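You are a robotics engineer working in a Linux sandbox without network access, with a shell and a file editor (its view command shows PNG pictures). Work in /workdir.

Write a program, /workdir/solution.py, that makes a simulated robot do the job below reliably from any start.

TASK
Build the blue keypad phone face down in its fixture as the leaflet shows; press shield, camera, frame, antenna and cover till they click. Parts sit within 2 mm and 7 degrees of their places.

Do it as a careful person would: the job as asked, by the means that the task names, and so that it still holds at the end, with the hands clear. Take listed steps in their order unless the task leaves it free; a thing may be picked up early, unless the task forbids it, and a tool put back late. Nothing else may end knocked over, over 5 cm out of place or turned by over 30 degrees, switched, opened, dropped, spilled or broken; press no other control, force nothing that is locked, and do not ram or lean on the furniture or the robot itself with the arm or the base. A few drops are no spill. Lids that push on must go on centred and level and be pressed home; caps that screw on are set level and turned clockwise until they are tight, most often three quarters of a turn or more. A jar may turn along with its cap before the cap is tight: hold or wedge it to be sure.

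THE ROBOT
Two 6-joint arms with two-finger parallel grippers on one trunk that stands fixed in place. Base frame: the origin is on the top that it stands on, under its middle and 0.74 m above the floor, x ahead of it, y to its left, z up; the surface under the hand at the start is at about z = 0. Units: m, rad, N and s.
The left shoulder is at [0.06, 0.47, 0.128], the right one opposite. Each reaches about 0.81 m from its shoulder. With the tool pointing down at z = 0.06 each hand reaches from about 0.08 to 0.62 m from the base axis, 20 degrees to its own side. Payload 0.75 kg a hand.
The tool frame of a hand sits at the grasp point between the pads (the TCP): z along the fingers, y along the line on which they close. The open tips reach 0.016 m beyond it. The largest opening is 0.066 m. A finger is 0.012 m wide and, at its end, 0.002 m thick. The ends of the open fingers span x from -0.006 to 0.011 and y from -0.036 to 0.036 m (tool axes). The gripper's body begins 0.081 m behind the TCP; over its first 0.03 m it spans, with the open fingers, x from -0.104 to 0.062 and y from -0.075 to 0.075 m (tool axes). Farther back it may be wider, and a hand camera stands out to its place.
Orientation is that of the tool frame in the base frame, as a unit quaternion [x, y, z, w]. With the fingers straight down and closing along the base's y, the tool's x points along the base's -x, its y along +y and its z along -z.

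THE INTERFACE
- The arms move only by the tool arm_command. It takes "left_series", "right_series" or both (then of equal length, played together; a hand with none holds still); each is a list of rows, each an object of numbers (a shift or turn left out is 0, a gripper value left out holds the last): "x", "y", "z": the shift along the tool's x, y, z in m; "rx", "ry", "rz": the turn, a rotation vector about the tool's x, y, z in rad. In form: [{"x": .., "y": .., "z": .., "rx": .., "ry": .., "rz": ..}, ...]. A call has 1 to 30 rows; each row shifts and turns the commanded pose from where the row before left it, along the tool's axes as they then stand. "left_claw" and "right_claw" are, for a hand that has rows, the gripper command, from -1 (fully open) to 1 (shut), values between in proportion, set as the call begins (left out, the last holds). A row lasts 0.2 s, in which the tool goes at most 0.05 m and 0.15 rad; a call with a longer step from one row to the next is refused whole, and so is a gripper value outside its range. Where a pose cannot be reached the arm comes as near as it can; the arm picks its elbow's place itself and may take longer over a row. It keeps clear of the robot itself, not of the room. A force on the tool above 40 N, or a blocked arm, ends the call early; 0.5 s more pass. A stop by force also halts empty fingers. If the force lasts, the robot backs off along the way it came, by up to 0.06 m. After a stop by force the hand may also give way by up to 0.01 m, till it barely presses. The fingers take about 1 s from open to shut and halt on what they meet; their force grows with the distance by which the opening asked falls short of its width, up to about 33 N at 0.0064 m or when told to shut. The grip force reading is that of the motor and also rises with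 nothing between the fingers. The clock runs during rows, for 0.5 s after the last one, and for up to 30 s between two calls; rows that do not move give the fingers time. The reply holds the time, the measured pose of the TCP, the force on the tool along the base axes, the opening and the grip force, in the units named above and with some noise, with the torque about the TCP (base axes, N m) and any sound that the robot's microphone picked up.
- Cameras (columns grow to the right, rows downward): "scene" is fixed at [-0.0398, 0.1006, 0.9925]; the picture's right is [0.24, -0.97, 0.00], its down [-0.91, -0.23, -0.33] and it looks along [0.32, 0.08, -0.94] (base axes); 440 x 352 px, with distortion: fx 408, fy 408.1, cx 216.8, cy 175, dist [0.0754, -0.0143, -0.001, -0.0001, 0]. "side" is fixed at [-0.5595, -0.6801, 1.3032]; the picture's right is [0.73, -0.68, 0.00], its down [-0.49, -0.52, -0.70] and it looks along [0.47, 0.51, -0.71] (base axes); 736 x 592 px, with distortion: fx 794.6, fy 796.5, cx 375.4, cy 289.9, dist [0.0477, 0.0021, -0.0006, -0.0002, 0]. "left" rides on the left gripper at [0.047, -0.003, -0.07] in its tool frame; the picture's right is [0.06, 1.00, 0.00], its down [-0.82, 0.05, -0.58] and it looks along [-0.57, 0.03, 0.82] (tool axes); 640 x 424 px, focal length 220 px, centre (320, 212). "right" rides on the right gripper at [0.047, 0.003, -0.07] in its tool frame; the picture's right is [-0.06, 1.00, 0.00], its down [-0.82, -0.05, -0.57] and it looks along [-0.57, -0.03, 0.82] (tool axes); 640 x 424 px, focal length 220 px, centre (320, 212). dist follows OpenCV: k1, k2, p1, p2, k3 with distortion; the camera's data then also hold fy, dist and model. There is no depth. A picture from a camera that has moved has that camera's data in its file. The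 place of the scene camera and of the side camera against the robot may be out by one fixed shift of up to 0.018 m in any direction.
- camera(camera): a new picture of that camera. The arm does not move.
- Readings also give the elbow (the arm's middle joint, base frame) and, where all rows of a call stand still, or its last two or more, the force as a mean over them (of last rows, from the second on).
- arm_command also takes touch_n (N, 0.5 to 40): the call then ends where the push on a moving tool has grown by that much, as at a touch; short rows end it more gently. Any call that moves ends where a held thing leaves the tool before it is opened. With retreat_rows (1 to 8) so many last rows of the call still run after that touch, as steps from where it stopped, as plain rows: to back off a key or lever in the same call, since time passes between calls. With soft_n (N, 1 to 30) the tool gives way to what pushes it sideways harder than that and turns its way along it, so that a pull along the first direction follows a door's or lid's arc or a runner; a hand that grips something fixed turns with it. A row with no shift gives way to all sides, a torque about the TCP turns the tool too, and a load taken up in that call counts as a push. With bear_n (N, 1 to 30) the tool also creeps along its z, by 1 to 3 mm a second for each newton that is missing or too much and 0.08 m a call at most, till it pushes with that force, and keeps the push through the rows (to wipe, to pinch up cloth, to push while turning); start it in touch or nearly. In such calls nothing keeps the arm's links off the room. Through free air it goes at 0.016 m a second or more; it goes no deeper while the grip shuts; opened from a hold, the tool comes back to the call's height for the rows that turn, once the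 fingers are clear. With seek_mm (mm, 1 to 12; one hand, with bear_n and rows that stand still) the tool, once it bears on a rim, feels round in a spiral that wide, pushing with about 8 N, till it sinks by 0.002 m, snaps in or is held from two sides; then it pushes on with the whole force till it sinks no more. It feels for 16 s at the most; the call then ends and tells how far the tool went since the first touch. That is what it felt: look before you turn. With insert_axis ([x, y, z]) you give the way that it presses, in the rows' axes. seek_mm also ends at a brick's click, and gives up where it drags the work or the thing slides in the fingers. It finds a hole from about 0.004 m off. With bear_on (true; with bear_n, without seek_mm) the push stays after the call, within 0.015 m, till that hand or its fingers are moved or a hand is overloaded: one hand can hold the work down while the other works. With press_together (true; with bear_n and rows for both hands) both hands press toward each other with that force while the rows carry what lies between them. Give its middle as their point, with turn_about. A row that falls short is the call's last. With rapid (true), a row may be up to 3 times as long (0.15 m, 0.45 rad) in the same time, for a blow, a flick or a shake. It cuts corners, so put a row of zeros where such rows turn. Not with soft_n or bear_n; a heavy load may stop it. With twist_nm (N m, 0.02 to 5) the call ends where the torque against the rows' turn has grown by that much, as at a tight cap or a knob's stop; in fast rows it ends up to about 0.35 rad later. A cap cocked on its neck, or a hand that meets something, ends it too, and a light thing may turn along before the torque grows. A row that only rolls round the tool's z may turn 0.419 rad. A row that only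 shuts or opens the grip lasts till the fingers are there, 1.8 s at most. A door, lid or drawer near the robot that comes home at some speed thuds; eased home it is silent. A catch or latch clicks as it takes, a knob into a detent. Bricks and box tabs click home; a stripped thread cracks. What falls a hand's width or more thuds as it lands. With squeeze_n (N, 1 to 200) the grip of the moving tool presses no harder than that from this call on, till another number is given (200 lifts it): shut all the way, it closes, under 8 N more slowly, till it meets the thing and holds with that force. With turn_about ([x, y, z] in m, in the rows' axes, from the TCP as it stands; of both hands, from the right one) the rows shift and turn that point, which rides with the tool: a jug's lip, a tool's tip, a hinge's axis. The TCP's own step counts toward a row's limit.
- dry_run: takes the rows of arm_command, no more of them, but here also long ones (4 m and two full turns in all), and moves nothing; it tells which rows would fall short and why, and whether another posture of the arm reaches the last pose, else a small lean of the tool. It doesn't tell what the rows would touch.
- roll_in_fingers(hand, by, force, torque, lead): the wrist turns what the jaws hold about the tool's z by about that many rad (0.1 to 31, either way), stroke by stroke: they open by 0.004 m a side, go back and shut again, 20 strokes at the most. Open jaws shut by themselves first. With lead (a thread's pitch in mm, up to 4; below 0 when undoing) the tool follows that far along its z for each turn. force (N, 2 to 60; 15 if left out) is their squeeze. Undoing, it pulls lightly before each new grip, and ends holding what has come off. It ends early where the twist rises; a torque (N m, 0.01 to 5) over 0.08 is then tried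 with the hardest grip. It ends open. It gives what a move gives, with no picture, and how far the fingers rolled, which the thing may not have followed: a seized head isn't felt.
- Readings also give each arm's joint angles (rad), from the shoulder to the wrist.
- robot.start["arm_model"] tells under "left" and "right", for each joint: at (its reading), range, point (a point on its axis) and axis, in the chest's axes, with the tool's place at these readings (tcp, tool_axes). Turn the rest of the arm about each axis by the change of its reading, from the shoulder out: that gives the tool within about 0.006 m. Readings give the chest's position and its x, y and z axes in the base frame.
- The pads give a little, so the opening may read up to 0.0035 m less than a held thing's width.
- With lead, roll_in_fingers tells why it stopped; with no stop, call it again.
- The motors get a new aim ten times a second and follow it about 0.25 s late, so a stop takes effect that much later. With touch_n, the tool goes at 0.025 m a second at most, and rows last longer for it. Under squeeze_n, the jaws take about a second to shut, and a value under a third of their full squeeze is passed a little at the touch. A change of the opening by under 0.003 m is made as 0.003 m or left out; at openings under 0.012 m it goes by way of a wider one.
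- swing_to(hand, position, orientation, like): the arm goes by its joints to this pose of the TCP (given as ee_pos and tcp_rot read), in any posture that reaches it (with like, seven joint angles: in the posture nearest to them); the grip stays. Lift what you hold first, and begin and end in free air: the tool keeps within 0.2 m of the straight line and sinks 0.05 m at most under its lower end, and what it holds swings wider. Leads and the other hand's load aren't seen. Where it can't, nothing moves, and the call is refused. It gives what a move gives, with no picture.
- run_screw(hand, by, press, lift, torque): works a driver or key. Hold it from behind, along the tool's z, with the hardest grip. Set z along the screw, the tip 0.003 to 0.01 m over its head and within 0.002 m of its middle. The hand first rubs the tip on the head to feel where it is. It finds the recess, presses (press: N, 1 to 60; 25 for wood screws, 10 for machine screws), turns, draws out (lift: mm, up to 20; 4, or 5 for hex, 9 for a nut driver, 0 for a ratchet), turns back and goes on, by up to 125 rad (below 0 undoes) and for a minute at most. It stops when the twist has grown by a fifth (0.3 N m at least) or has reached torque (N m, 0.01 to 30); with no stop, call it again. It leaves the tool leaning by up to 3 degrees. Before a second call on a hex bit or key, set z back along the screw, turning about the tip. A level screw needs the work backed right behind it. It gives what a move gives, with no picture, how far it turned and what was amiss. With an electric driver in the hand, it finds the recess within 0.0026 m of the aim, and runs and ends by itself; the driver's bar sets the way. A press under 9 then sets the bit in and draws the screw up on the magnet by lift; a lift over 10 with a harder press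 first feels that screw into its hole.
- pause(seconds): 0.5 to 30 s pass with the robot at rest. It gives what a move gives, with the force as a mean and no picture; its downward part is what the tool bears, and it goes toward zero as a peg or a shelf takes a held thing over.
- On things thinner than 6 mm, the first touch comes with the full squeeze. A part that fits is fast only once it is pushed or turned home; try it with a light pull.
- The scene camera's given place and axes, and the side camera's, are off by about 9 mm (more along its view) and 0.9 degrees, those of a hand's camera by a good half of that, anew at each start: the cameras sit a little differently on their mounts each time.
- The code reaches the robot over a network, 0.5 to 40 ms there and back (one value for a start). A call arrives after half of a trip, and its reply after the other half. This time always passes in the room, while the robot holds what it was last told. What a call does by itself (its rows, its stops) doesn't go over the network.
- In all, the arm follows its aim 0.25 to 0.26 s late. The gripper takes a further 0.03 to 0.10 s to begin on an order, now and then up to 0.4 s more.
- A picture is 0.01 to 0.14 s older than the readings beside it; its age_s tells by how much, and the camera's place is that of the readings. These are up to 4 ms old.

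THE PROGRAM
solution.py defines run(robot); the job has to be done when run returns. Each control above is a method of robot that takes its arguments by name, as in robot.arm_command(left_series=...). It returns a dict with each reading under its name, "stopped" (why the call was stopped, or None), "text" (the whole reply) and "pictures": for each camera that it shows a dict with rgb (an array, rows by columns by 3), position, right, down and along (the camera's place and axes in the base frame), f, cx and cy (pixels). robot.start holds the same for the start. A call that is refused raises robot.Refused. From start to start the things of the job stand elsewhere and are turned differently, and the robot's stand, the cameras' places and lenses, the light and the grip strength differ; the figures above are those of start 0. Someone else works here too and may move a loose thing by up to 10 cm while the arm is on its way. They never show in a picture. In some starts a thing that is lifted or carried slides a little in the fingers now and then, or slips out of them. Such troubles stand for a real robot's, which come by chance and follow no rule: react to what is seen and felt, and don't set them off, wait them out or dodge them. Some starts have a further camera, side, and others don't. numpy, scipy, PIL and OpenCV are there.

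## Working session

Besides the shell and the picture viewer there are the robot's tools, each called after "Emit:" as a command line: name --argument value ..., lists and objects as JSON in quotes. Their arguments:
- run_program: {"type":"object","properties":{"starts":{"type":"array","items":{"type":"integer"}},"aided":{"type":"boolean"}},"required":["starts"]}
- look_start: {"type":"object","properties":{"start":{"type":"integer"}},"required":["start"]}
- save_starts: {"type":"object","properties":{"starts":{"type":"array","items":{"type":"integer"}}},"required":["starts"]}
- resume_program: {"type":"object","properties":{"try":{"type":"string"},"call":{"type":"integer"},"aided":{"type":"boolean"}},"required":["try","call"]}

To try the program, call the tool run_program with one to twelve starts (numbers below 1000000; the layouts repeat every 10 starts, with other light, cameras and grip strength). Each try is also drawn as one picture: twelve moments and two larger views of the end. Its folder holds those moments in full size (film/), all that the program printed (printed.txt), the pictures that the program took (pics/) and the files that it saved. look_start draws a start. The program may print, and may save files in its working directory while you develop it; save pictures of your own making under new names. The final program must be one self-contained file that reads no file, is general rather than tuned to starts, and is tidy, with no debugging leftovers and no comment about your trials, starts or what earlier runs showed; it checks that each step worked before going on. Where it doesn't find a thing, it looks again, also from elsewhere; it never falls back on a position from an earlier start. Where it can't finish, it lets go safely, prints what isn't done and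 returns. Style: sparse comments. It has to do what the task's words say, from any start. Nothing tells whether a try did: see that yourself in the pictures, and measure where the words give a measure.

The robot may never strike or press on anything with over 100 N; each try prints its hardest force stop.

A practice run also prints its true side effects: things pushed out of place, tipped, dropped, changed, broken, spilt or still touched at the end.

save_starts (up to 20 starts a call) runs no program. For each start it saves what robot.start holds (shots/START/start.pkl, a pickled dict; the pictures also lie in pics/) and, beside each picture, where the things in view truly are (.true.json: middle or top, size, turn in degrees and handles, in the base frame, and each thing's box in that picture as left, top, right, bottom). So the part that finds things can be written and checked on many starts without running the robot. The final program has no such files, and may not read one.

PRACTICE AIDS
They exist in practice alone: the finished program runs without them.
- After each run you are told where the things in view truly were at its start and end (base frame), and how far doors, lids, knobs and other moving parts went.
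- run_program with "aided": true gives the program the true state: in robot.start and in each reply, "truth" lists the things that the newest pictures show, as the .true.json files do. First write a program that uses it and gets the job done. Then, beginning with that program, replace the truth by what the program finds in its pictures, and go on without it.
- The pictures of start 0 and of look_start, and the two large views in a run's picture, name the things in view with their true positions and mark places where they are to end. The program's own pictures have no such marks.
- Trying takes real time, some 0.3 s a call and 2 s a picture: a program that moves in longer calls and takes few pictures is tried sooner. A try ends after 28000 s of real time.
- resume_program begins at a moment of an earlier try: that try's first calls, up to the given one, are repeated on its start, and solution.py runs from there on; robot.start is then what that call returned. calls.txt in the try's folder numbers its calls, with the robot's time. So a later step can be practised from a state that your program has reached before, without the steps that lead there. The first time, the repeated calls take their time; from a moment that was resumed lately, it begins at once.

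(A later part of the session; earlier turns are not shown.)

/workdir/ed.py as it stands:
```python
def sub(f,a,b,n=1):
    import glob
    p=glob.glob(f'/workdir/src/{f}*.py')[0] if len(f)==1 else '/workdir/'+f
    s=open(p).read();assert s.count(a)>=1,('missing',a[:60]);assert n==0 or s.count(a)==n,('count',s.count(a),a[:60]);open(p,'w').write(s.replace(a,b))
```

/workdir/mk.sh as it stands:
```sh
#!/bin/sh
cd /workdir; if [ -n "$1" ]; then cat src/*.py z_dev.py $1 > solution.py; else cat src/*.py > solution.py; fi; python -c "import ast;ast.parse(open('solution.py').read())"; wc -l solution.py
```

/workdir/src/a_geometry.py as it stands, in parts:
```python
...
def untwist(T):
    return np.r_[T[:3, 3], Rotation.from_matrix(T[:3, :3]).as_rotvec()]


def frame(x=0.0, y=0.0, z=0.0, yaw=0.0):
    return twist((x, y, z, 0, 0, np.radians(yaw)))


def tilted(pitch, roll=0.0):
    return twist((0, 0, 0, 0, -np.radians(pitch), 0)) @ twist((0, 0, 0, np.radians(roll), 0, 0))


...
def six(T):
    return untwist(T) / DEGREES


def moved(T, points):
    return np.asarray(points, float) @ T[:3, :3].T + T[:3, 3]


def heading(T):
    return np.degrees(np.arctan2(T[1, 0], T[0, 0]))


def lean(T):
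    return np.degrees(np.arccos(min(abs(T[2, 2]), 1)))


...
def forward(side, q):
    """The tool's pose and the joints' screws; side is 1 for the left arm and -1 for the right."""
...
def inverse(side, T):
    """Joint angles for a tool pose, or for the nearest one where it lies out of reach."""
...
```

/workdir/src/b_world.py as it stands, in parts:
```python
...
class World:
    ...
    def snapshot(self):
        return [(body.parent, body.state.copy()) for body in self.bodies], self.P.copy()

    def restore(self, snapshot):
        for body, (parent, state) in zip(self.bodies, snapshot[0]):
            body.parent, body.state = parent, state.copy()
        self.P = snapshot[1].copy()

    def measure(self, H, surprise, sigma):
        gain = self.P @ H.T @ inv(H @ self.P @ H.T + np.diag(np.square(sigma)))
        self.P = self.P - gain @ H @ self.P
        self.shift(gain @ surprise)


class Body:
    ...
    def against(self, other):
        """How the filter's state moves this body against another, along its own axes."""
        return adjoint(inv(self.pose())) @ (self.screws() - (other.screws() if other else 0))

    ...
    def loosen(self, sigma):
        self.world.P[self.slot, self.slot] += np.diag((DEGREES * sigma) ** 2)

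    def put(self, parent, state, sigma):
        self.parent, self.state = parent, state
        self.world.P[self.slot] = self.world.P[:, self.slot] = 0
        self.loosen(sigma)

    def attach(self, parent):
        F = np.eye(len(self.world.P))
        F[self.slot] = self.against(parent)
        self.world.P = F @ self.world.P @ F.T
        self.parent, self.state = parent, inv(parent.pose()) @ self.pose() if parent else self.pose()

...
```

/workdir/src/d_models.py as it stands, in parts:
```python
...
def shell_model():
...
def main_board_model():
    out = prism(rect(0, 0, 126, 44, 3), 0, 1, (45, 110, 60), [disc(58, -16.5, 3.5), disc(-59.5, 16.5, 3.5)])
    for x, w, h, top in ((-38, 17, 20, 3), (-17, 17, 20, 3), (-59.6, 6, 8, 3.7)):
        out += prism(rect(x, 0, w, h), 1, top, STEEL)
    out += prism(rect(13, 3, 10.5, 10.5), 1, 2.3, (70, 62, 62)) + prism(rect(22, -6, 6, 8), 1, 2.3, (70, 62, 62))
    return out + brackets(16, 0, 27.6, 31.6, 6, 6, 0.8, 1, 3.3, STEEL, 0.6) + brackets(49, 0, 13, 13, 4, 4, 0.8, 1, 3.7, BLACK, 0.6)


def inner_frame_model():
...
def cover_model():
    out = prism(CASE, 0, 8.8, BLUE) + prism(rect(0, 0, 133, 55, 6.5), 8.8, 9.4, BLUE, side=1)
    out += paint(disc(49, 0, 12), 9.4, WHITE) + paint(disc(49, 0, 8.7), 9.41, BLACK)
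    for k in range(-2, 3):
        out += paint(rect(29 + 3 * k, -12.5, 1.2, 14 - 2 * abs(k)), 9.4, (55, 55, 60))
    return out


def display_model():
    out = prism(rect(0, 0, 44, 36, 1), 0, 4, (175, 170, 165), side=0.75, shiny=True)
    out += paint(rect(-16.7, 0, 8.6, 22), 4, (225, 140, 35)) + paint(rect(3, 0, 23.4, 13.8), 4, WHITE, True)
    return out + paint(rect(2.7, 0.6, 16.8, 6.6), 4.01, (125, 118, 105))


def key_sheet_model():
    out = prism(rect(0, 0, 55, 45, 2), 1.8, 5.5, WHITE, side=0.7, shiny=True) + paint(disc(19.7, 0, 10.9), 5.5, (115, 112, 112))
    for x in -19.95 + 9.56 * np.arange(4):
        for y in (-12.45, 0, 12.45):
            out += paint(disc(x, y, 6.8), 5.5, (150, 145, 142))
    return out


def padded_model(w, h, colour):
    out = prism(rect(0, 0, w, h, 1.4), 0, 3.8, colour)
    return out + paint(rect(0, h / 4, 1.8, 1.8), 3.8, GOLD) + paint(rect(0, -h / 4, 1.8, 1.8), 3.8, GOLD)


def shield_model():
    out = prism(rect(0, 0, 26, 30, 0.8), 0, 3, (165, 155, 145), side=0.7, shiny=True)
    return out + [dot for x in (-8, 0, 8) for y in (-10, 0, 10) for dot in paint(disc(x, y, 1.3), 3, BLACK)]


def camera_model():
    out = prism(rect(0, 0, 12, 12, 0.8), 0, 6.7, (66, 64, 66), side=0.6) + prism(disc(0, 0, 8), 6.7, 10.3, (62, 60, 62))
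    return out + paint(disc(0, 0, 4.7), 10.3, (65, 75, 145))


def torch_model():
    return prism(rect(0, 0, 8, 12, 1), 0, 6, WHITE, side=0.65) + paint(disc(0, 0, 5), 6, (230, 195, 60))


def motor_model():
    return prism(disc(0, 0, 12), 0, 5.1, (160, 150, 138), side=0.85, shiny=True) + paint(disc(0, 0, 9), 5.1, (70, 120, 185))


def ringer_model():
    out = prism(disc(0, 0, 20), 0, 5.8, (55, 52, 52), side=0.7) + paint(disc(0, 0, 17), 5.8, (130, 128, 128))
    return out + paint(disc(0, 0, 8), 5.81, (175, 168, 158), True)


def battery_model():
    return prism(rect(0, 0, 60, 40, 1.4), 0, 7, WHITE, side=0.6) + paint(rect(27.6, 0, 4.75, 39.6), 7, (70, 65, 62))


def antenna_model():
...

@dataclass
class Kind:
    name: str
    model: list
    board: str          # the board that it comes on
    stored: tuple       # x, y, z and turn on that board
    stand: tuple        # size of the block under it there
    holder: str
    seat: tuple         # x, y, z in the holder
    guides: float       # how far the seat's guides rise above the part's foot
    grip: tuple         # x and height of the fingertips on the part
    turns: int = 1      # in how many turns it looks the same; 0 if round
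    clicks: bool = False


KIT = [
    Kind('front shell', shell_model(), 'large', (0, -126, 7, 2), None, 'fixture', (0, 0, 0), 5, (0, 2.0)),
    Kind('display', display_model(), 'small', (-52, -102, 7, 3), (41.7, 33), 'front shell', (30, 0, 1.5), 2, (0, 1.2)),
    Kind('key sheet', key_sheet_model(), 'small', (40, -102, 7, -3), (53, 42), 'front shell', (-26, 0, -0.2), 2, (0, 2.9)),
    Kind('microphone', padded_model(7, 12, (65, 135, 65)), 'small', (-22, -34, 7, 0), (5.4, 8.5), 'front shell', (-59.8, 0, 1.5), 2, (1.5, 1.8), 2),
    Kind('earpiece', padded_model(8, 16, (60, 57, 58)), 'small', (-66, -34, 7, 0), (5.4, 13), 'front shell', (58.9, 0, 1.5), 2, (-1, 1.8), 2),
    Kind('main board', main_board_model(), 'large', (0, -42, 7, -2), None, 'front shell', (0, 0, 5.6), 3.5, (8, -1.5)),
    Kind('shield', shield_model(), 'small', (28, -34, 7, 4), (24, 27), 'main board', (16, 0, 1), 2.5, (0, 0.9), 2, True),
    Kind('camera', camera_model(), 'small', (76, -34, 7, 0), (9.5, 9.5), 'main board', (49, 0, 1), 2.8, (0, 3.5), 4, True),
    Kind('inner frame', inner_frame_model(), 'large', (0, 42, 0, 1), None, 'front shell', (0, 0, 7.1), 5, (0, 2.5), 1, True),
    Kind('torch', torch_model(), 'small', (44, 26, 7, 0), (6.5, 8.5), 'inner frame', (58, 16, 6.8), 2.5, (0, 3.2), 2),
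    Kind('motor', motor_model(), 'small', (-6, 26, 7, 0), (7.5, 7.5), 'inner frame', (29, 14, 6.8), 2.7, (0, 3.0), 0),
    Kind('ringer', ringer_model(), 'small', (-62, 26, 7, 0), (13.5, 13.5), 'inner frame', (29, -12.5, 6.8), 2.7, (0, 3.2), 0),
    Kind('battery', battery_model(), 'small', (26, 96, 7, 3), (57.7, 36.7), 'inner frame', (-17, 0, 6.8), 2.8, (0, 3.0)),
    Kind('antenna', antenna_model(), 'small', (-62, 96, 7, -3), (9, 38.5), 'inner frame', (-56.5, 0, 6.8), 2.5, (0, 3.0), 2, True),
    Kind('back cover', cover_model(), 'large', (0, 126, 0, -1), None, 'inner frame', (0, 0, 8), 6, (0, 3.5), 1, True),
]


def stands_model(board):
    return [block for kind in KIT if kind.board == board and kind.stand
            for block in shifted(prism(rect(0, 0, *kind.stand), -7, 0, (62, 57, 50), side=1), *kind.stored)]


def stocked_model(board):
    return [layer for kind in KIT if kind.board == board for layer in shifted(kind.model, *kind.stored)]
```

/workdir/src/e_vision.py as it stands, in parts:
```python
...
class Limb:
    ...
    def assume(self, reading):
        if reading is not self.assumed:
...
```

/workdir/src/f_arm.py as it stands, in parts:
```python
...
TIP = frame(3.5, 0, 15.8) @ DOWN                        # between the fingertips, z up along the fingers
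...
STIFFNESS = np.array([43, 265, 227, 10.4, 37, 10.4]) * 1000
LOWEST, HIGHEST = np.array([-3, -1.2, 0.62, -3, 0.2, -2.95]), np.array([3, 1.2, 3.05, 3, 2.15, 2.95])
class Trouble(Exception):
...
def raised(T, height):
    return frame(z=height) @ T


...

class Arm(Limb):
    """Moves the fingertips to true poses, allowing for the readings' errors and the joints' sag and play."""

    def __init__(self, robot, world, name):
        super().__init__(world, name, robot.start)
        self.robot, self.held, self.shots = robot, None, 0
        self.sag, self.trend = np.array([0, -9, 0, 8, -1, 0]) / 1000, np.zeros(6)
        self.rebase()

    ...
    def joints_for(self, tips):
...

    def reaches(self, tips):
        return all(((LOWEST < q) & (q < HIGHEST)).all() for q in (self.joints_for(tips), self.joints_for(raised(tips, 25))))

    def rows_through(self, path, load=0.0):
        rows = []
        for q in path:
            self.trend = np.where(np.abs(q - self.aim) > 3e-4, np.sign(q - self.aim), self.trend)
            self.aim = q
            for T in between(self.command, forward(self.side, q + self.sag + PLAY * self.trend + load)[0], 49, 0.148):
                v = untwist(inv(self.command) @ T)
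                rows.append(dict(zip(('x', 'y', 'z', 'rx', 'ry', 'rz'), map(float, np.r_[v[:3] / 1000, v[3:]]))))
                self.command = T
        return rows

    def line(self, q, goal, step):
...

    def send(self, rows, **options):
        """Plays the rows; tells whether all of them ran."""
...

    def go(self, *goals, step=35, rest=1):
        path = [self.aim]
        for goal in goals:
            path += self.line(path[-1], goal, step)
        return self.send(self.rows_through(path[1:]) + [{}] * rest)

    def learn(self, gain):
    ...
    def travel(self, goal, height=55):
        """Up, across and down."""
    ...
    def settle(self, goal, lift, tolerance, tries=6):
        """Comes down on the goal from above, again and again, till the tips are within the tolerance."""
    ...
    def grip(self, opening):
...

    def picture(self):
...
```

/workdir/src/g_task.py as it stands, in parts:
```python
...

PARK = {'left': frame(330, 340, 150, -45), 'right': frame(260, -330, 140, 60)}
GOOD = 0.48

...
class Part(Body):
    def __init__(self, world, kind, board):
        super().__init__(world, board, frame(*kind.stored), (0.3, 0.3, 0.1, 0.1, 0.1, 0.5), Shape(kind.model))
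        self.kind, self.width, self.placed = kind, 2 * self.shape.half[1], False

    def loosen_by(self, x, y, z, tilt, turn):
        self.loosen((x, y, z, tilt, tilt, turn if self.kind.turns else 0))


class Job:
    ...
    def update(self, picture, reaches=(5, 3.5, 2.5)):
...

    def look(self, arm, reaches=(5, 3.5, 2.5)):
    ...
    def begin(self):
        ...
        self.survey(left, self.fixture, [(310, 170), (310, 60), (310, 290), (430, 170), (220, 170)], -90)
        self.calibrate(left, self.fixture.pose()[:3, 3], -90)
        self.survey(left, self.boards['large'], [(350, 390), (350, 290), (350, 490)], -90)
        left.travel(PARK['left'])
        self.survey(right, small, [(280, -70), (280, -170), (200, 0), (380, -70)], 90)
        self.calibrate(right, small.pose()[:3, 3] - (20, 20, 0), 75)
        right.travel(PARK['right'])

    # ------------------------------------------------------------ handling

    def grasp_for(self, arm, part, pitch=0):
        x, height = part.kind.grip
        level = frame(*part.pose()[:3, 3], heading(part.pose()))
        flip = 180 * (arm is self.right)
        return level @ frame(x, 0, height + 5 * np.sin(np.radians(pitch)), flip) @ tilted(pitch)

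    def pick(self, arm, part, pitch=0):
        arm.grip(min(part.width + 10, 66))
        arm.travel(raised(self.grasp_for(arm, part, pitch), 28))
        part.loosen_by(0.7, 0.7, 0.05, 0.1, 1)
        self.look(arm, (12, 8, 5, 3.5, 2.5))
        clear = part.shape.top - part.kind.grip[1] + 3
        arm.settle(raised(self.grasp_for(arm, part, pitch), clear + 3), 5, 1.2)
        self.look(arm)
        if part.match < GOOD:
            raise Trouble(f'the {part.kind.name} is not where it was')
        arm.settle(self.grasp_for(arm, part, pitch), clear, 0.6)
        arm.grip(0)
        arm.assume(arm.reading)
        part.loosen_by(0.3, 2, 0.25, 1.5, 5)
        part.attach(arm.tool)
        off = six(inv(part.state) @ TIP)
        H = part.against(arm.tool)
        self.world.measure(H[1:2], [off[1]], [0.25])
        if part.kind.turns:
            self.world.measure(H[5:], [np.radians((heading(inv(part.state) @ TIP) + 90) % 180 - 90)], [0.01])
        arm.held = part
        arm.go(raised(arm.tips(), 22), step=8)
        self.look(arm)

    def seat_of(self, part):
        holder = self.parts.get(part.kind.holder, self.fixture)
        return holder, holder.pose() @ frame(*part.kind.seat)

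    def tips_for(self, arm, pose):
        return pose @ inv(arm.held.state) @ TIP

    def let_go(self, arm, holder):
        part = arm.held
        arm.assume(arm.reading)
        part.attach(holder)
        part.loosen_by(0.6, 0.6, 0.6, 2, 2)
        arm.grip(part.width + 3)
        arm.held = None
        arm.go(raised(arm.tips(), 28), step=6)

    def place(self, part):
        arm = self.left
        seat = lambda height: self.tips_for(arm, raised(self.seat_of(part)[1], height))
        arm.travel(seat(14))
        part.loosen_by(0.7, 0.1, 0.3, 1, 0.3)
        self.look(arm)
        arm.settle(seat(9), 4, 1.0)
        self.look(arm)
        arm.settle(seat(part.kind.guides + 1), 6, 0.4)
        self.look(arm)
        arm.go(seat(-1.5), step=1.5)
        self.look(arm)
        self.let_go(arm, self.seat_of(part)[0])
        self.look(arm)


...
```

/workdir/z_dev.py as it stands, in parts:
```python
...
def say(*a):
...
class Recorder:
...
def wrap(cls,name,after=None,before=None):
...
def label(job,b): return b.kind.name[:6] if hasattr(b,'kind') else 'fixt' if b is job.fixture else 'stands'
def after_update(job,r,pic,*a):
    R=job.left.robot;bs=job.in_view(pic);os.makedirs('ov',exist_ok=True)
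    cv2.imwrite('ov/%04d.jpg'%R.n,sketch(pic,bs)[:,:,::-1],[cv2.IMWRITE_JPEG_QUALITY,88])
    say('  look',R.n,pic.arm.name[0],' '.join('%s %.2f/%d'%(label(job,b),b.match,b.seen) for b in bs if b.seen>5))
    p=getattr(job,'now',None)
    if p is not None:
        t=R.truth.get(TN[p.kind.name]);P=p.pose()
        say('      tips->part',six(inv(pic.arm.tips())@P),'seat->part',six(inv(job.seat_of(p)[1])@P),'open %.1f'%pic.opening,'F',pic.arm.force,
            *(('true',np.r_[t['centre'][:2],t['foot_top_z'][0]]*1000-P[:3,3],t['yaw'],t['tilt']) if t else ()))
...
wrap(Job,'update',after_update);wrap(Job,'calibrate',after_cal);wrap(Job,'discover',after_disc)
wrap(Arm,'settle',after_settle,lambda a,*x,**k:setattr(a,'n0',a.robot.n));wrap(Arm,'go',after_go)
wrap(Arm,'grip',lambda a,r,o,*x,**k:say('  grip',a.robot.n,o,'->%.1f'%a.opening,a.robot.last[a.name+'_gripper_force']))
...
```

```bash
cd /workdir && grep -v '^  !' runs/012_start2/dev.txt | cut -c1-300
```

```text
0 200 470 [ 0.02 -0.51  2.76 -0.    0.89 -1.55] left hand would fall short: row 1 (row 1: the arm would meet the robot's body; short by 0.036 m and 0.175 rad; no clear posture reaches the last pose from here)
0 210 470 [ 0.02 -0.46  2.73 -0.    0.87 -1.55] left hand would fall short: row 1 (row 1: the arm would meet the robot's body; short by 0.026 m and 0.122 rad; no clear posture reaches the last pose from here; it does with the tool turned by [0.0, 0.524, 0.0] rad about the base axes)
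0 220 470 [ 0.02 -0.42  2.7  -0.    0.86 -1.55] left hand would fall short: row 1 (row 1: the arm would meet the robot's body; short by 0.016 m and 0.07 rad; no clear posture reaches the last pose from here; it does with the tool turned by [0.0, 0.262, 0.0] rad about the base axes)
0 230 470 [ 0.02 -0.38  2.67 -0.    0.85 -1.55] every row is in reach
0 200 440 [ 0.23 -0.49  2.75 -0.    0.88 -1.34] left hand would fall short: row 1 (row 1: the arm would meet the robot's body; short by 0.038 m and 0.175 rad; no clear posture reaches the last pose from here)
0 210 440 [ 0.22 -0.44  2.72 -0.    0.87 -1.35] left hand would fall short: row 1 (row 1: the arm would meet the robot's body; short by 0.028 m and 0.14 rad; no clear posture reaches the last pose from here; it does with the tool turned by [0.0, 0.524, 0.0] rad about the base axes)
0 220 440 [ 0.21 -0.4   2.69 -0.    0.85 -1.36] left hand would fall short: row 1 (row 1: the arm would meet the robot's body; short by 0.013 m and 0.07 rad; no clear posture reaches the last pose from here; it does with the tool turned by [0.0, 0.262, 0.0] rad about the base axes)
0 200 400 [ 0.48 -0.43  2.71 -0.    0.86 -1.09] left hand would fall short: row 1 (row 1: the arm would meet the robot's body; short by 0.025 m and 0.122 rad; no clear posture reaches the last pose from here; it does with the tool turned by [0.0, 0.524, 0.0] rad about the base axes)
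20 200 470 [-0.47 -0.39  2.73  0.37  0.99 -2.27] left hand would fall short: row 1 (row 1: the arm would meet the robot's body; short by 0.042 m and 0.192 rad; no clear posture reaches the last pose from here)
20 210 470 [-0.44 -0.35  2.71  0.38  0.98 -2.26] left hand would fall short: row 1 (row 1: the arm would meet the robot's body; short by 0.034 m and 0.157 rad; no clear posture reaches the last pose from here; it does with the tool turned by [0.0, 0.489, -0.175] rad about the base axes)
20 220 470 [-0.41 -0.32  2.68  0.39  0.96 -2.24] left hand would fall short: row 1 (row 1: the arm would meet the robot's body; short by 0.023 m and 0.122 rad; no clear posture reaches the last pose from here; it does with the tool turned by [0.0, 0.244, -0.087] rad about the base axes)
20 230 470 [-0.39 -0.28  2.65  0.4   0.95 -2.23] every row is in reach
20 200 440 [-0.28 -0.43  2.77  0.42  0.95 -2.12] left hand would fall short: row 1 (row 1: the arm would meet the robot's body; short by 0.042 m and 0.192 rad; no clear posture reaches the last pose from here)
20 210 440 [-0.26 -0.39  2.74  0.42  0.94 -2.11] left hand would fall short: row 1 (row 1: the arm would meet the robot's body; short by 0.03 m and 0.157 rad; no clear posture reaches the last pose from here; it does with the tool turned by [0.0, 0.489, -0.175] rad about the base axes)
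20 220 440 [-0.25 -0.35  2.71  0.43  0.92 -2.1 ] left hand would fall short: row 1 (row 1: the arm would meet the robot's body; short by 0.018 m and 0.087 rad; no clear posture reaches the last pose from here; it does with the tool turned by [0.0, 0.244, -0.087] rad about the base axes)
20 200 400 [-0.   -0.46  2.78  0.46  0.87 -1.88] left hand would fall short: row 1 (row 1: the arm would meet the robot's body; short by 0.035 m and 0.175 rad; no clear posture reaches the last pose from here; it does with the tool turned by [0.0, 0.489, -0.175] rad about the base axes)
-20 200 470 [ 0.5  -0.36  2.73 -0.37  0.98 -0.83] left hand would fall short: row 1 (row 1: the arm would meet the robot's body; short by 0.037 m and 0.175 rad; no clear posture reaches the last pose from here)
-20 210 470 [ 0.47 -0.33  2.7  -0.38  0.97 -0.85] left hand would fall short: row 1 (row 1: the arm would meet the robot's body; short by 0.026 m and 0.122 rad; no clear posture reaches the last pose from here; it does with the tool turned by [0.0, 0.489, 0.175] rad about the base axes)
-20 220 470 [ 0.45 -0.3   2.67 -0.39  0.96 -0.87] left hand would fall short: row 1 (row 1: the arm would meet the robot's body; short by 0.011 m and 0.052 rad; no clear posture reaches the last pose from here; it does with the tool turned by [0.0, 0.244, 0.087] rad about the base axes)
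-20 230 470 [ 0.43 -0.26  2.64 -0.39  0.95 -0.88] every row is in reach
-20 200 440 [ 0.65 -0.3   2.68 -0.33  1.01 -0.71] left hand would fall short: row 1 (row 1: the arm would meet the robot's body; short by 0.034 m and 0.157 rad; no clear posture reaches the last pose from here)
-20 210 440 [ 0.62 -0.27  2.65 -0.34  1.   -0.73] left hand would fall short: row 1 (row 1: the arm would meet the robot's body; short by 0.024 m and 0.122 rad; no clear posture reaches the last pose from here; it does with the tool turned by [0.0, 0.489, 0.175] rad about the base axes)
-20 220 440 [ 0.59 -0.24  2.63 -0.35  0.99 -0.76] left hand would fall short: row 1 (row 1: the arm would meet the robot's body; short by 0.011 m and 0.052 rad; no clear posture reaches the last pose from here; it does with the tool turned by [0.0, 0.244, 0.087] rad about the base axes)
-20 200 400 [ 0.81 -0.21  2.59 -0.28  1.03 -0.58] left hand would fall short: row 1 (row 1: the arm would meet the robot's body; short by 0.012 m and 0.052 rad; no clear posture reaches the last pose from here; it does with the tool turned by [0.0, 0.244, 0.087] rad about the base axes)
```

```bash
cd /workdir && cat > x2.py <<'E'
def run(robot):
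    job=Job(Recorder(robot));a=job.left
    def ok(T):
        rows=[];c=a.reading
        for X in (frame(x=60)@T@inv(TIP),T@inv(TIP)):
            v=untwist(inv(c)@X);c=X
            rows.append(dict(zip(('x','y','z','rx','ry','rz'),map(float,np.r_[v[:3]/1000,v[3:]]))))
        return 'every row' in robot.dry_run(left_series=rows)['text']
    for yaw,pitch,roll in ((-90,0,0),(-70,0,0),(-105,0,0),(-90,-15,0),(-90,0,4),(-90,0,-4)):
        out=[]
        for y in (470,440,410,380,350,320):
            lo,hi=120,248
            while hi-lo>2:
                m=(lo+hi)/2
                if ok(frame(m,y,15,yaw)@tilted(pitch,roll)): hi=m
                else: lo=m
            out.append((y,hi))
        say(yaw,pitch,roll,out)
E
./mk.sh x2.py
```

```text
1096 solution.py
```

Emit:
run_program --starts '[2]' --aided true

```text
start 2: the program ran to its end; ended at 1 s after 216 calls; force stops 0; side effects: none; picture: runs/013_start2/film.png
truly, at the start (base frame, m): front shell middle [0.231, 0.444, 0.018], turned -89.0 degrees; green main board middle [0.315, 0.442, 0.015], turned -93.0 degrees; display module middle [0.159, -0.067, 0.015], turned -74.0 degrees; key sheet middle [0.18, -0.156, 0.016], turned -80.0 degrees; earpiece middle [0.222, -0.038, 0.015], turned -77.0 degrees; microphone middle [0.232, -0.081, 0.015], turned -77.0 degrees; ringer speaker middle [0.281, -0.028, 0.016], turned -77.0 degrees; vibration motor middle [0.294, -0.083, 0.016], turned -77.0 degrees; torch lamp middle [0.305, -0.131, 0.016], turned -77.0 degrees; white battery middle [0.369, -0.098, 0.016], turned -74.0 degrees; shield can middle [0.243, -0.129, 0.015], turned -73.0 degrees; camera module middle [0.254, -0.176, 0.018], turned -77.0 degrees; inner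 frame middle [0.399, 0.441, 0.011], turned -90.0 degrees; antenna block middle [0.349, -0.012, 0.016], turned -80.0 degrees; back cover middle [0.483, 0.439, 0.011], turned -92.0 degrees; parts board middle [0.27, -0.094, 0.007], turned -77.0 degrees
truly, at the end (base frame, m): front shell middle [0.231, 0.444, 0.018], turned -89.0 degrees; green main board middle [0.315, 0.442, 0.015], turned -93.0 degrees; display module middle [0.159, -0.067, 0.015], turned -74.0 degrees; key sheet middle [0.18, -0.156, 0.016], turned -80.0 degrees; earpiece middle [0.222, -0.038, 0.015], turned -77.0 degrees; microphone middle [0.232, -0.081, 0.015], turned -77.0 degrees; ringer speaker middle [0.281, -0.028, 0.016], turned -77.0 degrees; vibration motor middle [0.294, -0.083, 0.016], turned -77.0 degrees; torch lamp middle [0.305, -0.131, 0.016], turned -77.0 degrees; white battery middle [0.369, -0.098, 0.016], turned -74.0 degrees; shield can middle [0.243, -0.129, 0.015], turned -73.0 degrees; camera module middle [0.254, -0.176, 0.018], turned -77.0 degrees; inner frame middle [0.399, 0.441, 0.011], turned -90.0 degrees; antenna block middle [0.349, -0.012, 0.016], turned -80.0 degrees; back cover middle [0.483, 0.439, 0.011], turned -92.0 degrees; parts board middle [0.27, -0.094, 0.007], turned -77.0 degrees
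```

```bash
cd /workdir && cat $(ls -d runs/* | tail -1)/dev.txt | cut -c1-200
```

```text
-90 0 0 [(470, 226.0), (440, 224.0), (410, 224.0), (380, 212.0), (350, 168.0), (320, 122.0)]
-70 0 0 [(470, 228.0), (440, 230.0), (410, 222.0), (380, 194.0), (350, 122.0), (320, 122.0)]
-105 0 0 [(470, 228.0), (440, 226.0), (410, 218.0), (380, 210.0), (350, 188.0), (320, 122.0)]
-90 -15 0 [(470, 224.0), (440, 224.0), (410, 218.0), (380, 196.0), (350, 122.0), (320, 122.0)]
-90 0 4 [(470, 232.0), (440, 230.0), (410, 228.0), (380, 216.0), (350, 174.0), (320, 122.0)]
-90 0 -4 [(470, 222.0), (440, 220.0), (410, 218.0), (380, 206.0), (350, 160.0), (320, 122.0)]
```

```bash
cd /workdir && python - <<'E'
from ed import sub
import re
s=open('src/d_models.py').read()
a=s.index('@dataclass');b=s.index('def stands_model')
s=s[:a]+'''@dataclass
class Kind:
    name: str
    model: list
    board: str          # the board that it comes on
    stored: tuple       # x, y, z and turn on that board
    stand: tuple        # size of the block under it there
    holder: str
    seat: tuple         # x, y, z in the holder
    guides: float       # how far the seat's guides rise above the part's foot
    grips: list         # x, height and turn of the fingertips on the part, the best first
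    turns: int = 1      # in how many turns it looks the same; 0 if round
    press: tuple = ()   # the points to press on till it clicks
    hides: tuple = ()


KIT = [
    Kind('front shell', shell_model(), 'large', (0, -126, 7, 2), None, 'fixture', (0, 0, 0), 5,
         [(0, 2, 0), (20, 2, 0), (35, 2, 0)]),
    Kind('display', display_model(), 'small', (-52, -102, 7, 3), (41.7, 33), 'front shell', (30, 0, 1.5), 2, [(0, 1.4, 0)]),
    Kind('key sheet', key_sheet_model(), 'small', (40, -102, 7, -3), (53, 42), 'front shell', (-26, 0, -0.2), 2,
         [(0, 3.2, 90), (0, 4, 0)]),
    Kind('microphone', padded_model(7, 12, (65, 135, 65)), 'small', (-22, -34, 7, 0), (5.4, 8.5), 'front shell',
         (-59.8, 0, 1.5), 2, [(0.9, 1.9, 0)], 2),
    Kind('earpiece', padded_model(8, 16, (60, 57, 58)), 'small', (-66, -34, 7, 0), (5.4, 13), 'front shell',
         (58.9, 0, 1.5), 2, [(-0.8, 1.8, 0)], 2),
    Kind('main board', main_board_model(), 'large', (0, -42, 7, -2), None, 'front shell', (0, 0, 5.6), 3.5, [(8.5, -1.5, 0)],
         hides=('display', 'key sheet', 'microphone', 'earpiece')),
    Kind('shield', shield_model(), 'small', (28, -34, 7, 4), (24, 27), 'main board', (16, 0, 1), 2.5, [(0, 0.9, 0)], 2,
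         [(0, 0, 3)]),
    Kind('camera', camera_model(), 'small', (76, -34, 7, 0), (9.5, 9.5), 'main board', (49, 0, 1), 2.8, [(0, 3.5, 0)], 4,
         [(0, 0, 10.3)]),
    Kind('inner frame', inner_frame_model(), 'large', (0, 42, 0, 1), None, 'front shell', (0, 0, 7.1), 5, [(0, 2.5, 0)], 1,
         [(0, 0, 6.8), (-40, 0, 6.8), (36, 2, 6.8)], ('main board', 'shield')),
    Kind('torch', torch_model(), 'small', (44, 26, 7, 0), (6.5, 8.5), 'inner frame', (58, 16, 6.8), 2.5, [(0, 3.2, 0)], 2),
    Kind('motor', motor_model(), 'small', (-6, 26, 7, 0), (7.5, 7.5), 'inner frame', (29, 14, 6.8), 2.7, [(0, 2.8, 0)], 0),
    Kind('ringer', ringer_model(), 'small', (-62, 26, 7, 0), (13.5, 13.5), 'inner frame', (29, -12.5, 6.8), 2.7, [(0, 3, 0)], 0),
    Kind('battery', battery_model(), 'small', (26, 96, 7, 3), (57.7, 36.7), 'inner frame', (-17, 0, 6.8), 2.8, [(0, 3, 0)]),
    Kind('antenna', antenna_model(), 'small', (-62, 96, 7, -3), (9, 38.5), 'inner frame', (-56.5, 0, 6.8), 2.5, [(0, 3, 0)], 2,
         [(0, 0, 5.8)]),
    Kind('back cover', cover_model(), 'large', (0, 126, 0, -1), None, 'inner frame', (0, 0, 8), 6, [(0, 3.5, 0)], 1,
         [(0, 0, 9.4), (-40, 0, 9.4), (36, 0, 9.4)]),
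]


'''+s[b:]
open('src/d_models.py','w').write(s)

sub('a','def lean(T):','''def wrapped(angle, period=360):
    return (angle + period / 2) % period - period / 2


def lean(T):''')
sub('f','''class Arm(Limb):''','''def row(A, B):
    v = untwist(inv(A) @ B)
    return dict(zip(('x', 'y', 'z', 'rx', 'ry', 'rz'), map(float, np.r_[v[:3] / 1000, v[3:]])))


class Arm(Limb):''')
sub('f','''                v = untwist(inv(self.command) @ T)
                rows.append(dict(zip(('x', 'y', 'z', 'rx', 'ry', 'rz'), map(float, np.r_[v[:3] / 1000, v[3:]]))))
''','''                rows.append(row(self.command, T))
''')
sub('f','''        return all(((LOWEST < q) & (q < HIGHEST)).all() for q in (self.joints_for(tips), self.joints_for(raised(tips, 25))))
''','''        if not all(((LOWEST < q) & (q < HIGHEST)).all() for q in map(self.joints_for, (tips, raised(tips, 25)))):
            return False
        outward = tips[:2, 3] - (60, 470 * self.side)
        if norm(outward) > 260:
            return True
        out, near = (forward(self.side, self.joints_for(frame(*outward * share) @ tips) + self.sag)[0] for share in (0.5, -0.035))
        reply = self.robot.dry_run(**{self.name + '_series': [row(self.command, out), row(out, near)]})
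        return 'fall short' not in reply['text']
''')
sub('f','''    def go(self, *goals, step=35, rest=1):
        path = [self.aim]
        for goal in goals:
            path += self.line(path[-1], goal, step)
        return self.send(self.rows_through(path[1:]) + [{}] * rest)
''','''    def go(self, *goals, step=35):
        path = [self.aim]
        for goal in goals:
            path += self.line(path[-1], goal, step)
        return self.send(self.rows_through(path[1:]) + [{}])

    def push(self, force):
        """Aims the soft joints so far beyond their place that the tips press straight down."""
        T, screws = forward(self.side, self.aim)
        down = np.array([0, 0, -force])
        load = screws.T @ np.r_[down, np.cross((T @ TIP)[:3, 3], down)] / STIFFNESS
        return self.send(self.rows_through([self.aim], load) + [{}] * 3)
''')
s=open('src/g_task.py').read()
a=s.index("    # ------------------------------------------------------------ handling")
s=s[:a]+'''    # ------------------------------------------------------------ handling

    def follow(self, picture, part, slip):
        """Fits the picture with the part where it should be, or shifted by about slip if that matches better."""
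        self.update(picture)
        still, match = self.world.snapshot(), part.match
        part.loosen_by(*slip)
        self.update(picture, (12, 8, 5, 3.5, 2.5))
        if part.match < match + 0.05:
            self.world.restore(still)
            part.match = match

    def lying(self, part):
        pose = part.pose()
        return pose if lean(pose) > 4 else frame(*pose[:3, 3], heading(pose))

    def choose(self, part, arms):
        """An arm and a fingertip pose on the part that it can reach, as upright as may be."""
        for pitch in (0, 7, -12, 14, -24, 21):
            for arm in arms:
                for x, height, yaw in part.kind.grips:
                    yaw += 180 * (abs(wrapped(heading(part.pose()) + yaw + 60 * arm.side)) > 90)
                    grasp = frame(x, 0, height + 4 * abs(np.sin(np.radians(pitch))), yaw) @ tilted(pitch)
                    if arm.reaches(self.lying(part) @ grasp):
                        return arm, grasp
        raise Trouble(f'the {part.kind.name} is out of reach')

    def park(self, arm):
        if norm(arm.tips()[:2, 3] - PARK[arm.name][:2, 3]) > 30:
            arm.travel(PARK[arm.name])

    def pick(self, arm, part, grasp):
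        self.park(self.right if arm is self.left else self.left)
        across = grasp[:3, 1]
        width = 2 * np.abs(part.shape.low @ across).max()
        over = lambda height: raised(self.lying(part) @ grasp, height)
        clear = part.shape.top - grasp[2, 3] + 3
        arm.grip(min(width + 10, 66))
        arm.travel(over(clear + 20))
        part.loosen_by(0.7, 0.7, 0.05, 0.1, 0.1, 1)
        self.look(arm, (12, 8, 5, 3.5, 2.5))
        arm.settle(over(clear + 3), 5, 1.2)
        self.look(arm)
        if part.match < GOOD:
            raise Trouble(f'the {part.kind.name} is not where it was')
        arm.settle(over(0), clear, 0.6)
        arm.grip(0)
        arm.assume(arm.reading)
        part.loosen_by(*(0.3 + 1.7 * np.abs(across[:2])), 0.25, *(0.7 - 0.3 * np.abs(across[:2])), 5)
        part.attach(arm.tool)
        tips, H = inv(part.state) @ TIP, part.against(arm.tool)
        self.world.measure(np.array([across @ H[:3], H[5]]), [across @ tips[:3, 3], np.radians(wrapped(heading(tips), 90))],
                           [0.25, 0.01])
        arm.held, arm.width = part, width
        arm.go(raised(arm.tips(), 20), step=8)
        self.follow(arm.picture(), part, SLIP)

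    def seat_of(self, part):
        return self.parts.get(part.kind.holder, self.fixture), frame(*part.kind.seat)

    def place(self, arm, part, holder, seat, tolerance):
        over = lambda height: raised(holder.pose() @ seat, height) @ inv(part.state) @ TIP
        guides = part.kind.guides
        arm.travel(over(guides + 14))
        self.follow(arm.picture(), part, SLIP)
        if tolerance < 1:
            arm.settle(over(guides + 5), 4, 1.0)
            self.follow(arm.picture(), part, SLIP)
        arm.settle(over(guides + 1), 6, tolerance)
        self.follow(arm.picture(), part, SLIP)
        arm.go(over(-1), step=1.5)
        self.follow(arm.picture(), part, SLIP)
        part.attach(holder)
        arm.grip(arm.width + 3)
        arm.held = None
        arm.go(raised(arm.tips(), 22), step=6)
        part.put(holder, seat, (0.3, 0.3, 0.15, 0.3, 0.3, 1))
        self.follow(arm.picture(), part, (1.5, 1.5, 1, 3, 3, 5))

    def press(self, part):
        arm = self.left
        arm.grip(0)
        for point in part.kind.press:
            over = lambda height: frame(*moved(part.pose(), point) + (0, 0, height), heading(part.pose()))
            arm.travel(over(14))
            self.look(arm)
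            arm.settle(over(2.5), 5, 0.8)
            arm.go(over(0), step=1.5)
            for force in (6, 12, 18, 24, 30):
                if not arm.push(force) or 'click' in arm.heard:
                    break
            heard = arm.heard
            arm.go(over(0))
            arm.go(over(22), step=8)
            if 'click' in heard:
                break
        arm.grip(50)
        self.follow(arm.picture(), part, (1.5, 1.5, 1, 3, 3, 5))

    def install(self, part):
        display = self.parts['display']
        arm, grasp = self.choose(part, (self.left, self.right) if display.placed else (self.left,))
        if arm is self.right:
            self.pick(arm, part, grasp)
            self.place(arm, part, self.boards['small'], frame(*display.kind.stored), 1.5)
            arm, grasp = self.choose(part, (self.left,))
        self.pick(arm, part, grasp)
        self.place(arm, part, *self.seat_of(part), 0.4)
        if part.kind.press:
            self.press(part)
        part.placed = True
        self.covered |= {self.parts[name] for name in part.kind.hides}


def run(robot):
    job = Job(robot)
    job.begin()
'''
s=s.replace("frame(260, -330, 140, 60)}\nGOOD = 0.48","frame(260, -390, 140, 60)}\nGOOD = 0.42\nSLIP = (2, 2, 1.5, 3, 3, 3)")
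s=s.replace('''        self.kind, self.width, self.placed = kind, 2 * self.shape.half[1], False

    def loosen_by(self, x, y, z, tilt, turn):
        self.loosen((x, y, z, tilt, tilt, turn if self.kind.turns else 0))
''','''        self.kind, self.placed = kind, False

    def loosen_by(self, *sigma):
        self.loosen(np.multiply(sigma, (1, 1, 1, 1, 1, self.kind.turns > 0)))
''')
open('src/g_task.py','w').write(s)

# dev logging
sub('z_dev.py','''def after_update(job,r,pic,*a):
''','''def after_update(job,r,pic,*a):
    if getattr(job,'quiet',0): return
''')
sub('z_dev.py',"'seat->part',six(inv(job.seat_of(p)[1])@P),","'seat->part',six(inv(job.seat_of(p)[0].pose()@job.seat_of(p)[1])@P),")
sub('z_dev.py',"wrap(Arm,'settle'","""def after_follow(job,r,pic,*a): job.quiet=0;after_update(job,r,pic)
wrap(Job,'follow',after_follow,lambda j,*a:setattr(j,'quiet',1))
wrap(Arm,'push',lambda a,r,f:say('  push',a.robot.n,f,r,'F',a.force,'tips',a.tips()[:3,3],'dq',(inverse(a.side,a.command)-inverse(a.side,a.reading)-a.sag)*1000))
wrap(Arm,'settle'""")
E
cat > x1.py <<'E'
def run(robot):
    job=Job(Recorder(robot));job.begin()
    for p in job.parts.values(): job.install(p)
E
./mk.sh x1.py
```

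```text
1169 solution.py
```

Emit:
run_program --starts '[0,2,7]' --aided true

```text
start 0: the program ran to its end; ended at 936 s after 695 calls; force stops 0; side effects: none; picture: runs/014_start0/film.png
truly, at the start (base frame, m): front shell middle [0.216, 0.339, 0.018], turned -75.0 degrees; green main board middle [0.298, 0.358, 0.015], turned -79.0 degrees; display module middle [0.109, 0.008, 0.015], turned -88.0 degrees; key sheet middle [0.108, -0.084, 0.016], turned -94.0 degrees; earpiece middle [0.178, 0.021, 0.015], turned -91.0 degrees; microphone middle [0.177, -0.023, 0.015], turned -91.0 degrees; ringer speaker middle [0.238, 0.016, 0.016], turned -91.0 degrees; vibration motor middle [0.237, -0.04, 0.016], turned -91.0 degrees; torch lamp middle [0.236, -0.09, 0.016], turned -91.0 degrees; white battery middle [0.306, -0.073, 0.016], turned -88.0 degrees; shield can middle [0.176, -0.073, 0.015], turned -87.0 degrees; camera module middle [0.175, -0.121, 0.018], turned -91.0 degrees; inner frame middle [0.38, 0.377, 0.011], turned -76.0 degrees; antenna block middle [0.308, 0.015, 0.016], turned -94.0 degrees; back cover middle [0.462, 0.396, 0.011], turned -78.0 degrees; parts board middle [0.211, -0.045, 0.007], turned -91.0 degrees
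truly, at the end (base frame, m): front shell middle [0.31, 0.17, 0.013], turned -90.0 degrees; green main board middle [0.309, 0.171, 0.016], turned -90.0 degrees; display module middle [0.309, 0.14, 0.012], turned -90.0 degrees; key sheet middle [0.309, 0.196, 0.011], turned -90.0 degrees; earpiece middle [0.309, 0.111, 0.012], turned -90.0 degrees; microphone middle [0.31, 0.23, 0.012], turned -90.0 degrees; ringer speaker middle [0.297, 0.141, 0.023], turned -91.0 degrees; vibration motor middle [0.323, 0.141, 0.022], turned -94.0 degrees; torch lamp middle [0.325, 0.112, 0.023], turned -90.0 degrees; white battery middle [0.309, 0.187, 0.023], turned -90.0 degrees; shield can middle [0.309, 0.155, 0.017], turned -90.0 degrees; camera module middle [0.309, 0.122, 0.021], turned -90.0 degrees; inner frame middle [0.31, 0.17, 0.018], turned -90.0 degrees; antenna block middle [0.31, 0.227, 0.023], turned -89.0 degrees; back cover middle [0.31, 0.17, 0.025], turned -90.0 degrees; brown mailer left wall top middle [0.308, -0.387, 0.002], turned to 0.0 degrees (shut 90.0, open 0.0)
truly, parts that move: brown mailer left wall top turns from 90 (shut) to 0 (open) degrees: 0 at the start, 0 to 0 on the way, 0 at the end

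start 2: the program ran to its end; ended at 1071 s after 803 calls; force stops 1, the hardest at 40 N; side effects: none; picture: runs/014_start2/film.png
truly, at the start (base frame, m): front shell middle [0.231, 0.444, 0.018], turned -89.0 degrees; green main board middle [0.315, 0.442, 0.015], turned -93.0 degrees; display module middle [0.159, -0.067, 0.015], turned -74.0 degrees; key sheet middle [0.18, -0.156, 0.016], turned -80.0 degrees; earpiece middle [0.222, -0.038, 0.015], turned -77.0 degrees; microphone middle [0.232, -0.081, 0.015], turned -77.0 degrees; ringer speaker middle [0.281, -0.028, 0.016], turned -77.0 degrees; vibration motor middle [0.294, -0.083, 0.016], turned -77.0 degrees; torch lamp middle [0.305, -0.131, 0.016], turned -77.0 degrees; white battery middle [0.369, -0.098, 0.016], turned -74.0 degrees; shield can middle [0.243, -0.129, 0.015], turned -73.0 degrees; camera module middle [0.254, -0.176, 0.018], turned -77.0 degrees; inner frame middle [0.399, 0.441, 0.011], turned -90.0 degrees; antenna block middle [0.349, -0.012, 0.016], turned -80.0 degrees; back cover middle [0.483, 0.439, 0.011], turned -92.0 degrees; parts board middle [0.27, -0.094, 0.007], turned -77.0 degrees
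truly, at the end (base frame, m): front shell middle [0.332, 0.339, 0.012], turned -44.0 degrees; green main board middle [0.334, 0.339, 0.017], turned -42.0 degrees; display module middle [0.354, 0.318, 0.008], turned -43.0 degrees; key sheet middle [0.313, 0.357, 0.012], turned -44.0 degrees; earpiece middle [0.375, 0.298, 0.006], turned -43.0 degrees; microphone middle [0.287, 0.374, 0.017], turned -40.0 degrees; ringer speaker middle [0.296, 0.141, 0.022], turned -94.0 degrees; vibration motor middle [0.322, 0.141, 0.021], turned -92.0 degrees; torch lamp middle [0.159, -0.063, 0.016], turned -76.0 degrees; white battery middle [0.309, 0.188, 0.02], turned -91.0 degrees; shield can middle [0.31, 0.156, 0.01], turned -91.0 degrees; camera module middle [0.312, 0.11, 0.013], turned -82.0 degrees; inner frame middle [0.309, 0.17, 0.016], turned -91.0 degrees; antenna block middle [0.31, 0.227, 0.018], turned -91.0 degrees; back cover middle [0.309, 0.17, 0.022], turned -91.0 degrees; brown mailer left front ear middle [0.222, -0.43, 0.002], turned to -0.0 degrees (shut 90.0, open 0.0)
truly, parts that move: brown mailer left wall top turns from 90 (shut) to 0 (open) degrees: 0 at the start, 0 to 0 on the way, 0 at the end; brown mailer left front ear turns from 90 (shut) to 0 (open) degrees: -0 at the start, -0 to -0 on the way, -0 at the end

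start 7: the program crashed; ended at 503 s after 363 calls; force stops 0; side effects: none; picture: runs/014_start7/film.png
truly, at the start (base frame, m): front shell middle [0.22, 0.421, 0.018], turned -89.0 degrees; green main board middle [0.304, 0.42, 0.015], turned -93.0 degrees; display module middle [0.179, -0.046, 0.015], turned -90.0 degrees; key sheet middle [0.174, -0.138, 0.016], turned -96.0 degrees; earpiece middle [0.248, -0.036, 0.015], turned -93.0 degrees; microphone middle [0.245, -0.08, 0.015], turned -93.0 degrees; ringer speaker middle [0.307, -0.043, 0.016], turned -93.0 degrees; vibration motor middle [0.304, -0.099, 0.016], turned -93.0 degrees; torch lamp middle [0.302, -0.149, 0.016], turned -93.0 degrees; white battery middle [0.373, -0.135, 0.016], turned -90.0 degrees; shield can middle [0.243, -0.13, 0.015], turned -89.0 degrees; camera module middle [0.24, -0.178, 0.018], turned -93.0 degrees; inner frame middle [0.388, 0.419, 0.011], turned -90.0 degrees; antenna block middle [0.377, -0.047, 0.016], turned -96.0 degrees; back cover middle [0.472, 0.418, 0.011], turned -92.0 degrees; parts board middle [0.278, -0.104, 0.007], turned -93.0 degrees
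truly, at the end (base frame, m): front shell middle [0.332, 0.343, 0.013], turned -43.0 degrees; green main board middle [0.336, 0.349, 0.021], turned -40.0 degrees; display module middle [0.354, 0.323, 0.009], turned -44.0 degrees; key sheet middle [0.315, 0.356, 0.016], turned -50.0 degrees; earpiece middle [0.375, 0.303, 0.006], turned -43.0 degrees; microphone middle [0.103, 0.154, 0.002], turned 93.0 degrees; ringer speaker middle [0.307, -0.043, 0.016], turned -93.0 degrees; vibration motor middle [0.304, -0.099, 0.016], turned -93.0 degrees; torch lamp middle [0.302, -0.149, 0.016], turned -93.0 degrees; white battery middle [0.373, -0.135, 0.016], turned -90.0 degrees; shield can middle [0.308, 0.153, 0.01], turned -90.0 degrees; camera module middle [0.181, -0.046, 0.018], turned -90.0 degrees; inner frame middle [0.388, 0.42, 0.011], turned -89.0 degrees; antenna block middle [0.377, -0.047, 0.016], turned -96.0 degrees; back cover middle [0.472, 0.418, 0.011], turned -92.0 degrees; parts board middle [0.278, -0.104, 0.007], turned -93.0 degrees
truly, parts that move: brown mailer left wall top turns from 90 (shut) to 0 (open) degrees: 0 at the start, 0 to 0 on the way, 0 at the end; brown mailer left inner wall turns from 90 (shut) to 0 (open) degrees: 0 at the start, 0 to 0 on the way, 0 at the end
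Traceback (most recent call last):
  File "solution.py", line 1169, in run
    for p in job.parts.values(): job.install(p)
                                 ~~~~~~~~~~~^^^
  File "solution.py", line 1134, in new
    r=old(self,*a,**k)
  File "solution.py", line 1074, in install
    self.pick(arm, part, grasp)
    ~~~~~~~~~^^^^^^^^^^^^^^^^^^
  File "solution.py", line 1134, in new
    r=old(self,*a,**k)
  File "solution.py", line 1012, in pick
    raise Trouble(f'the {part.kind.name} is not where it was')
<run_path>.Trouble: the camera is not where it was
```

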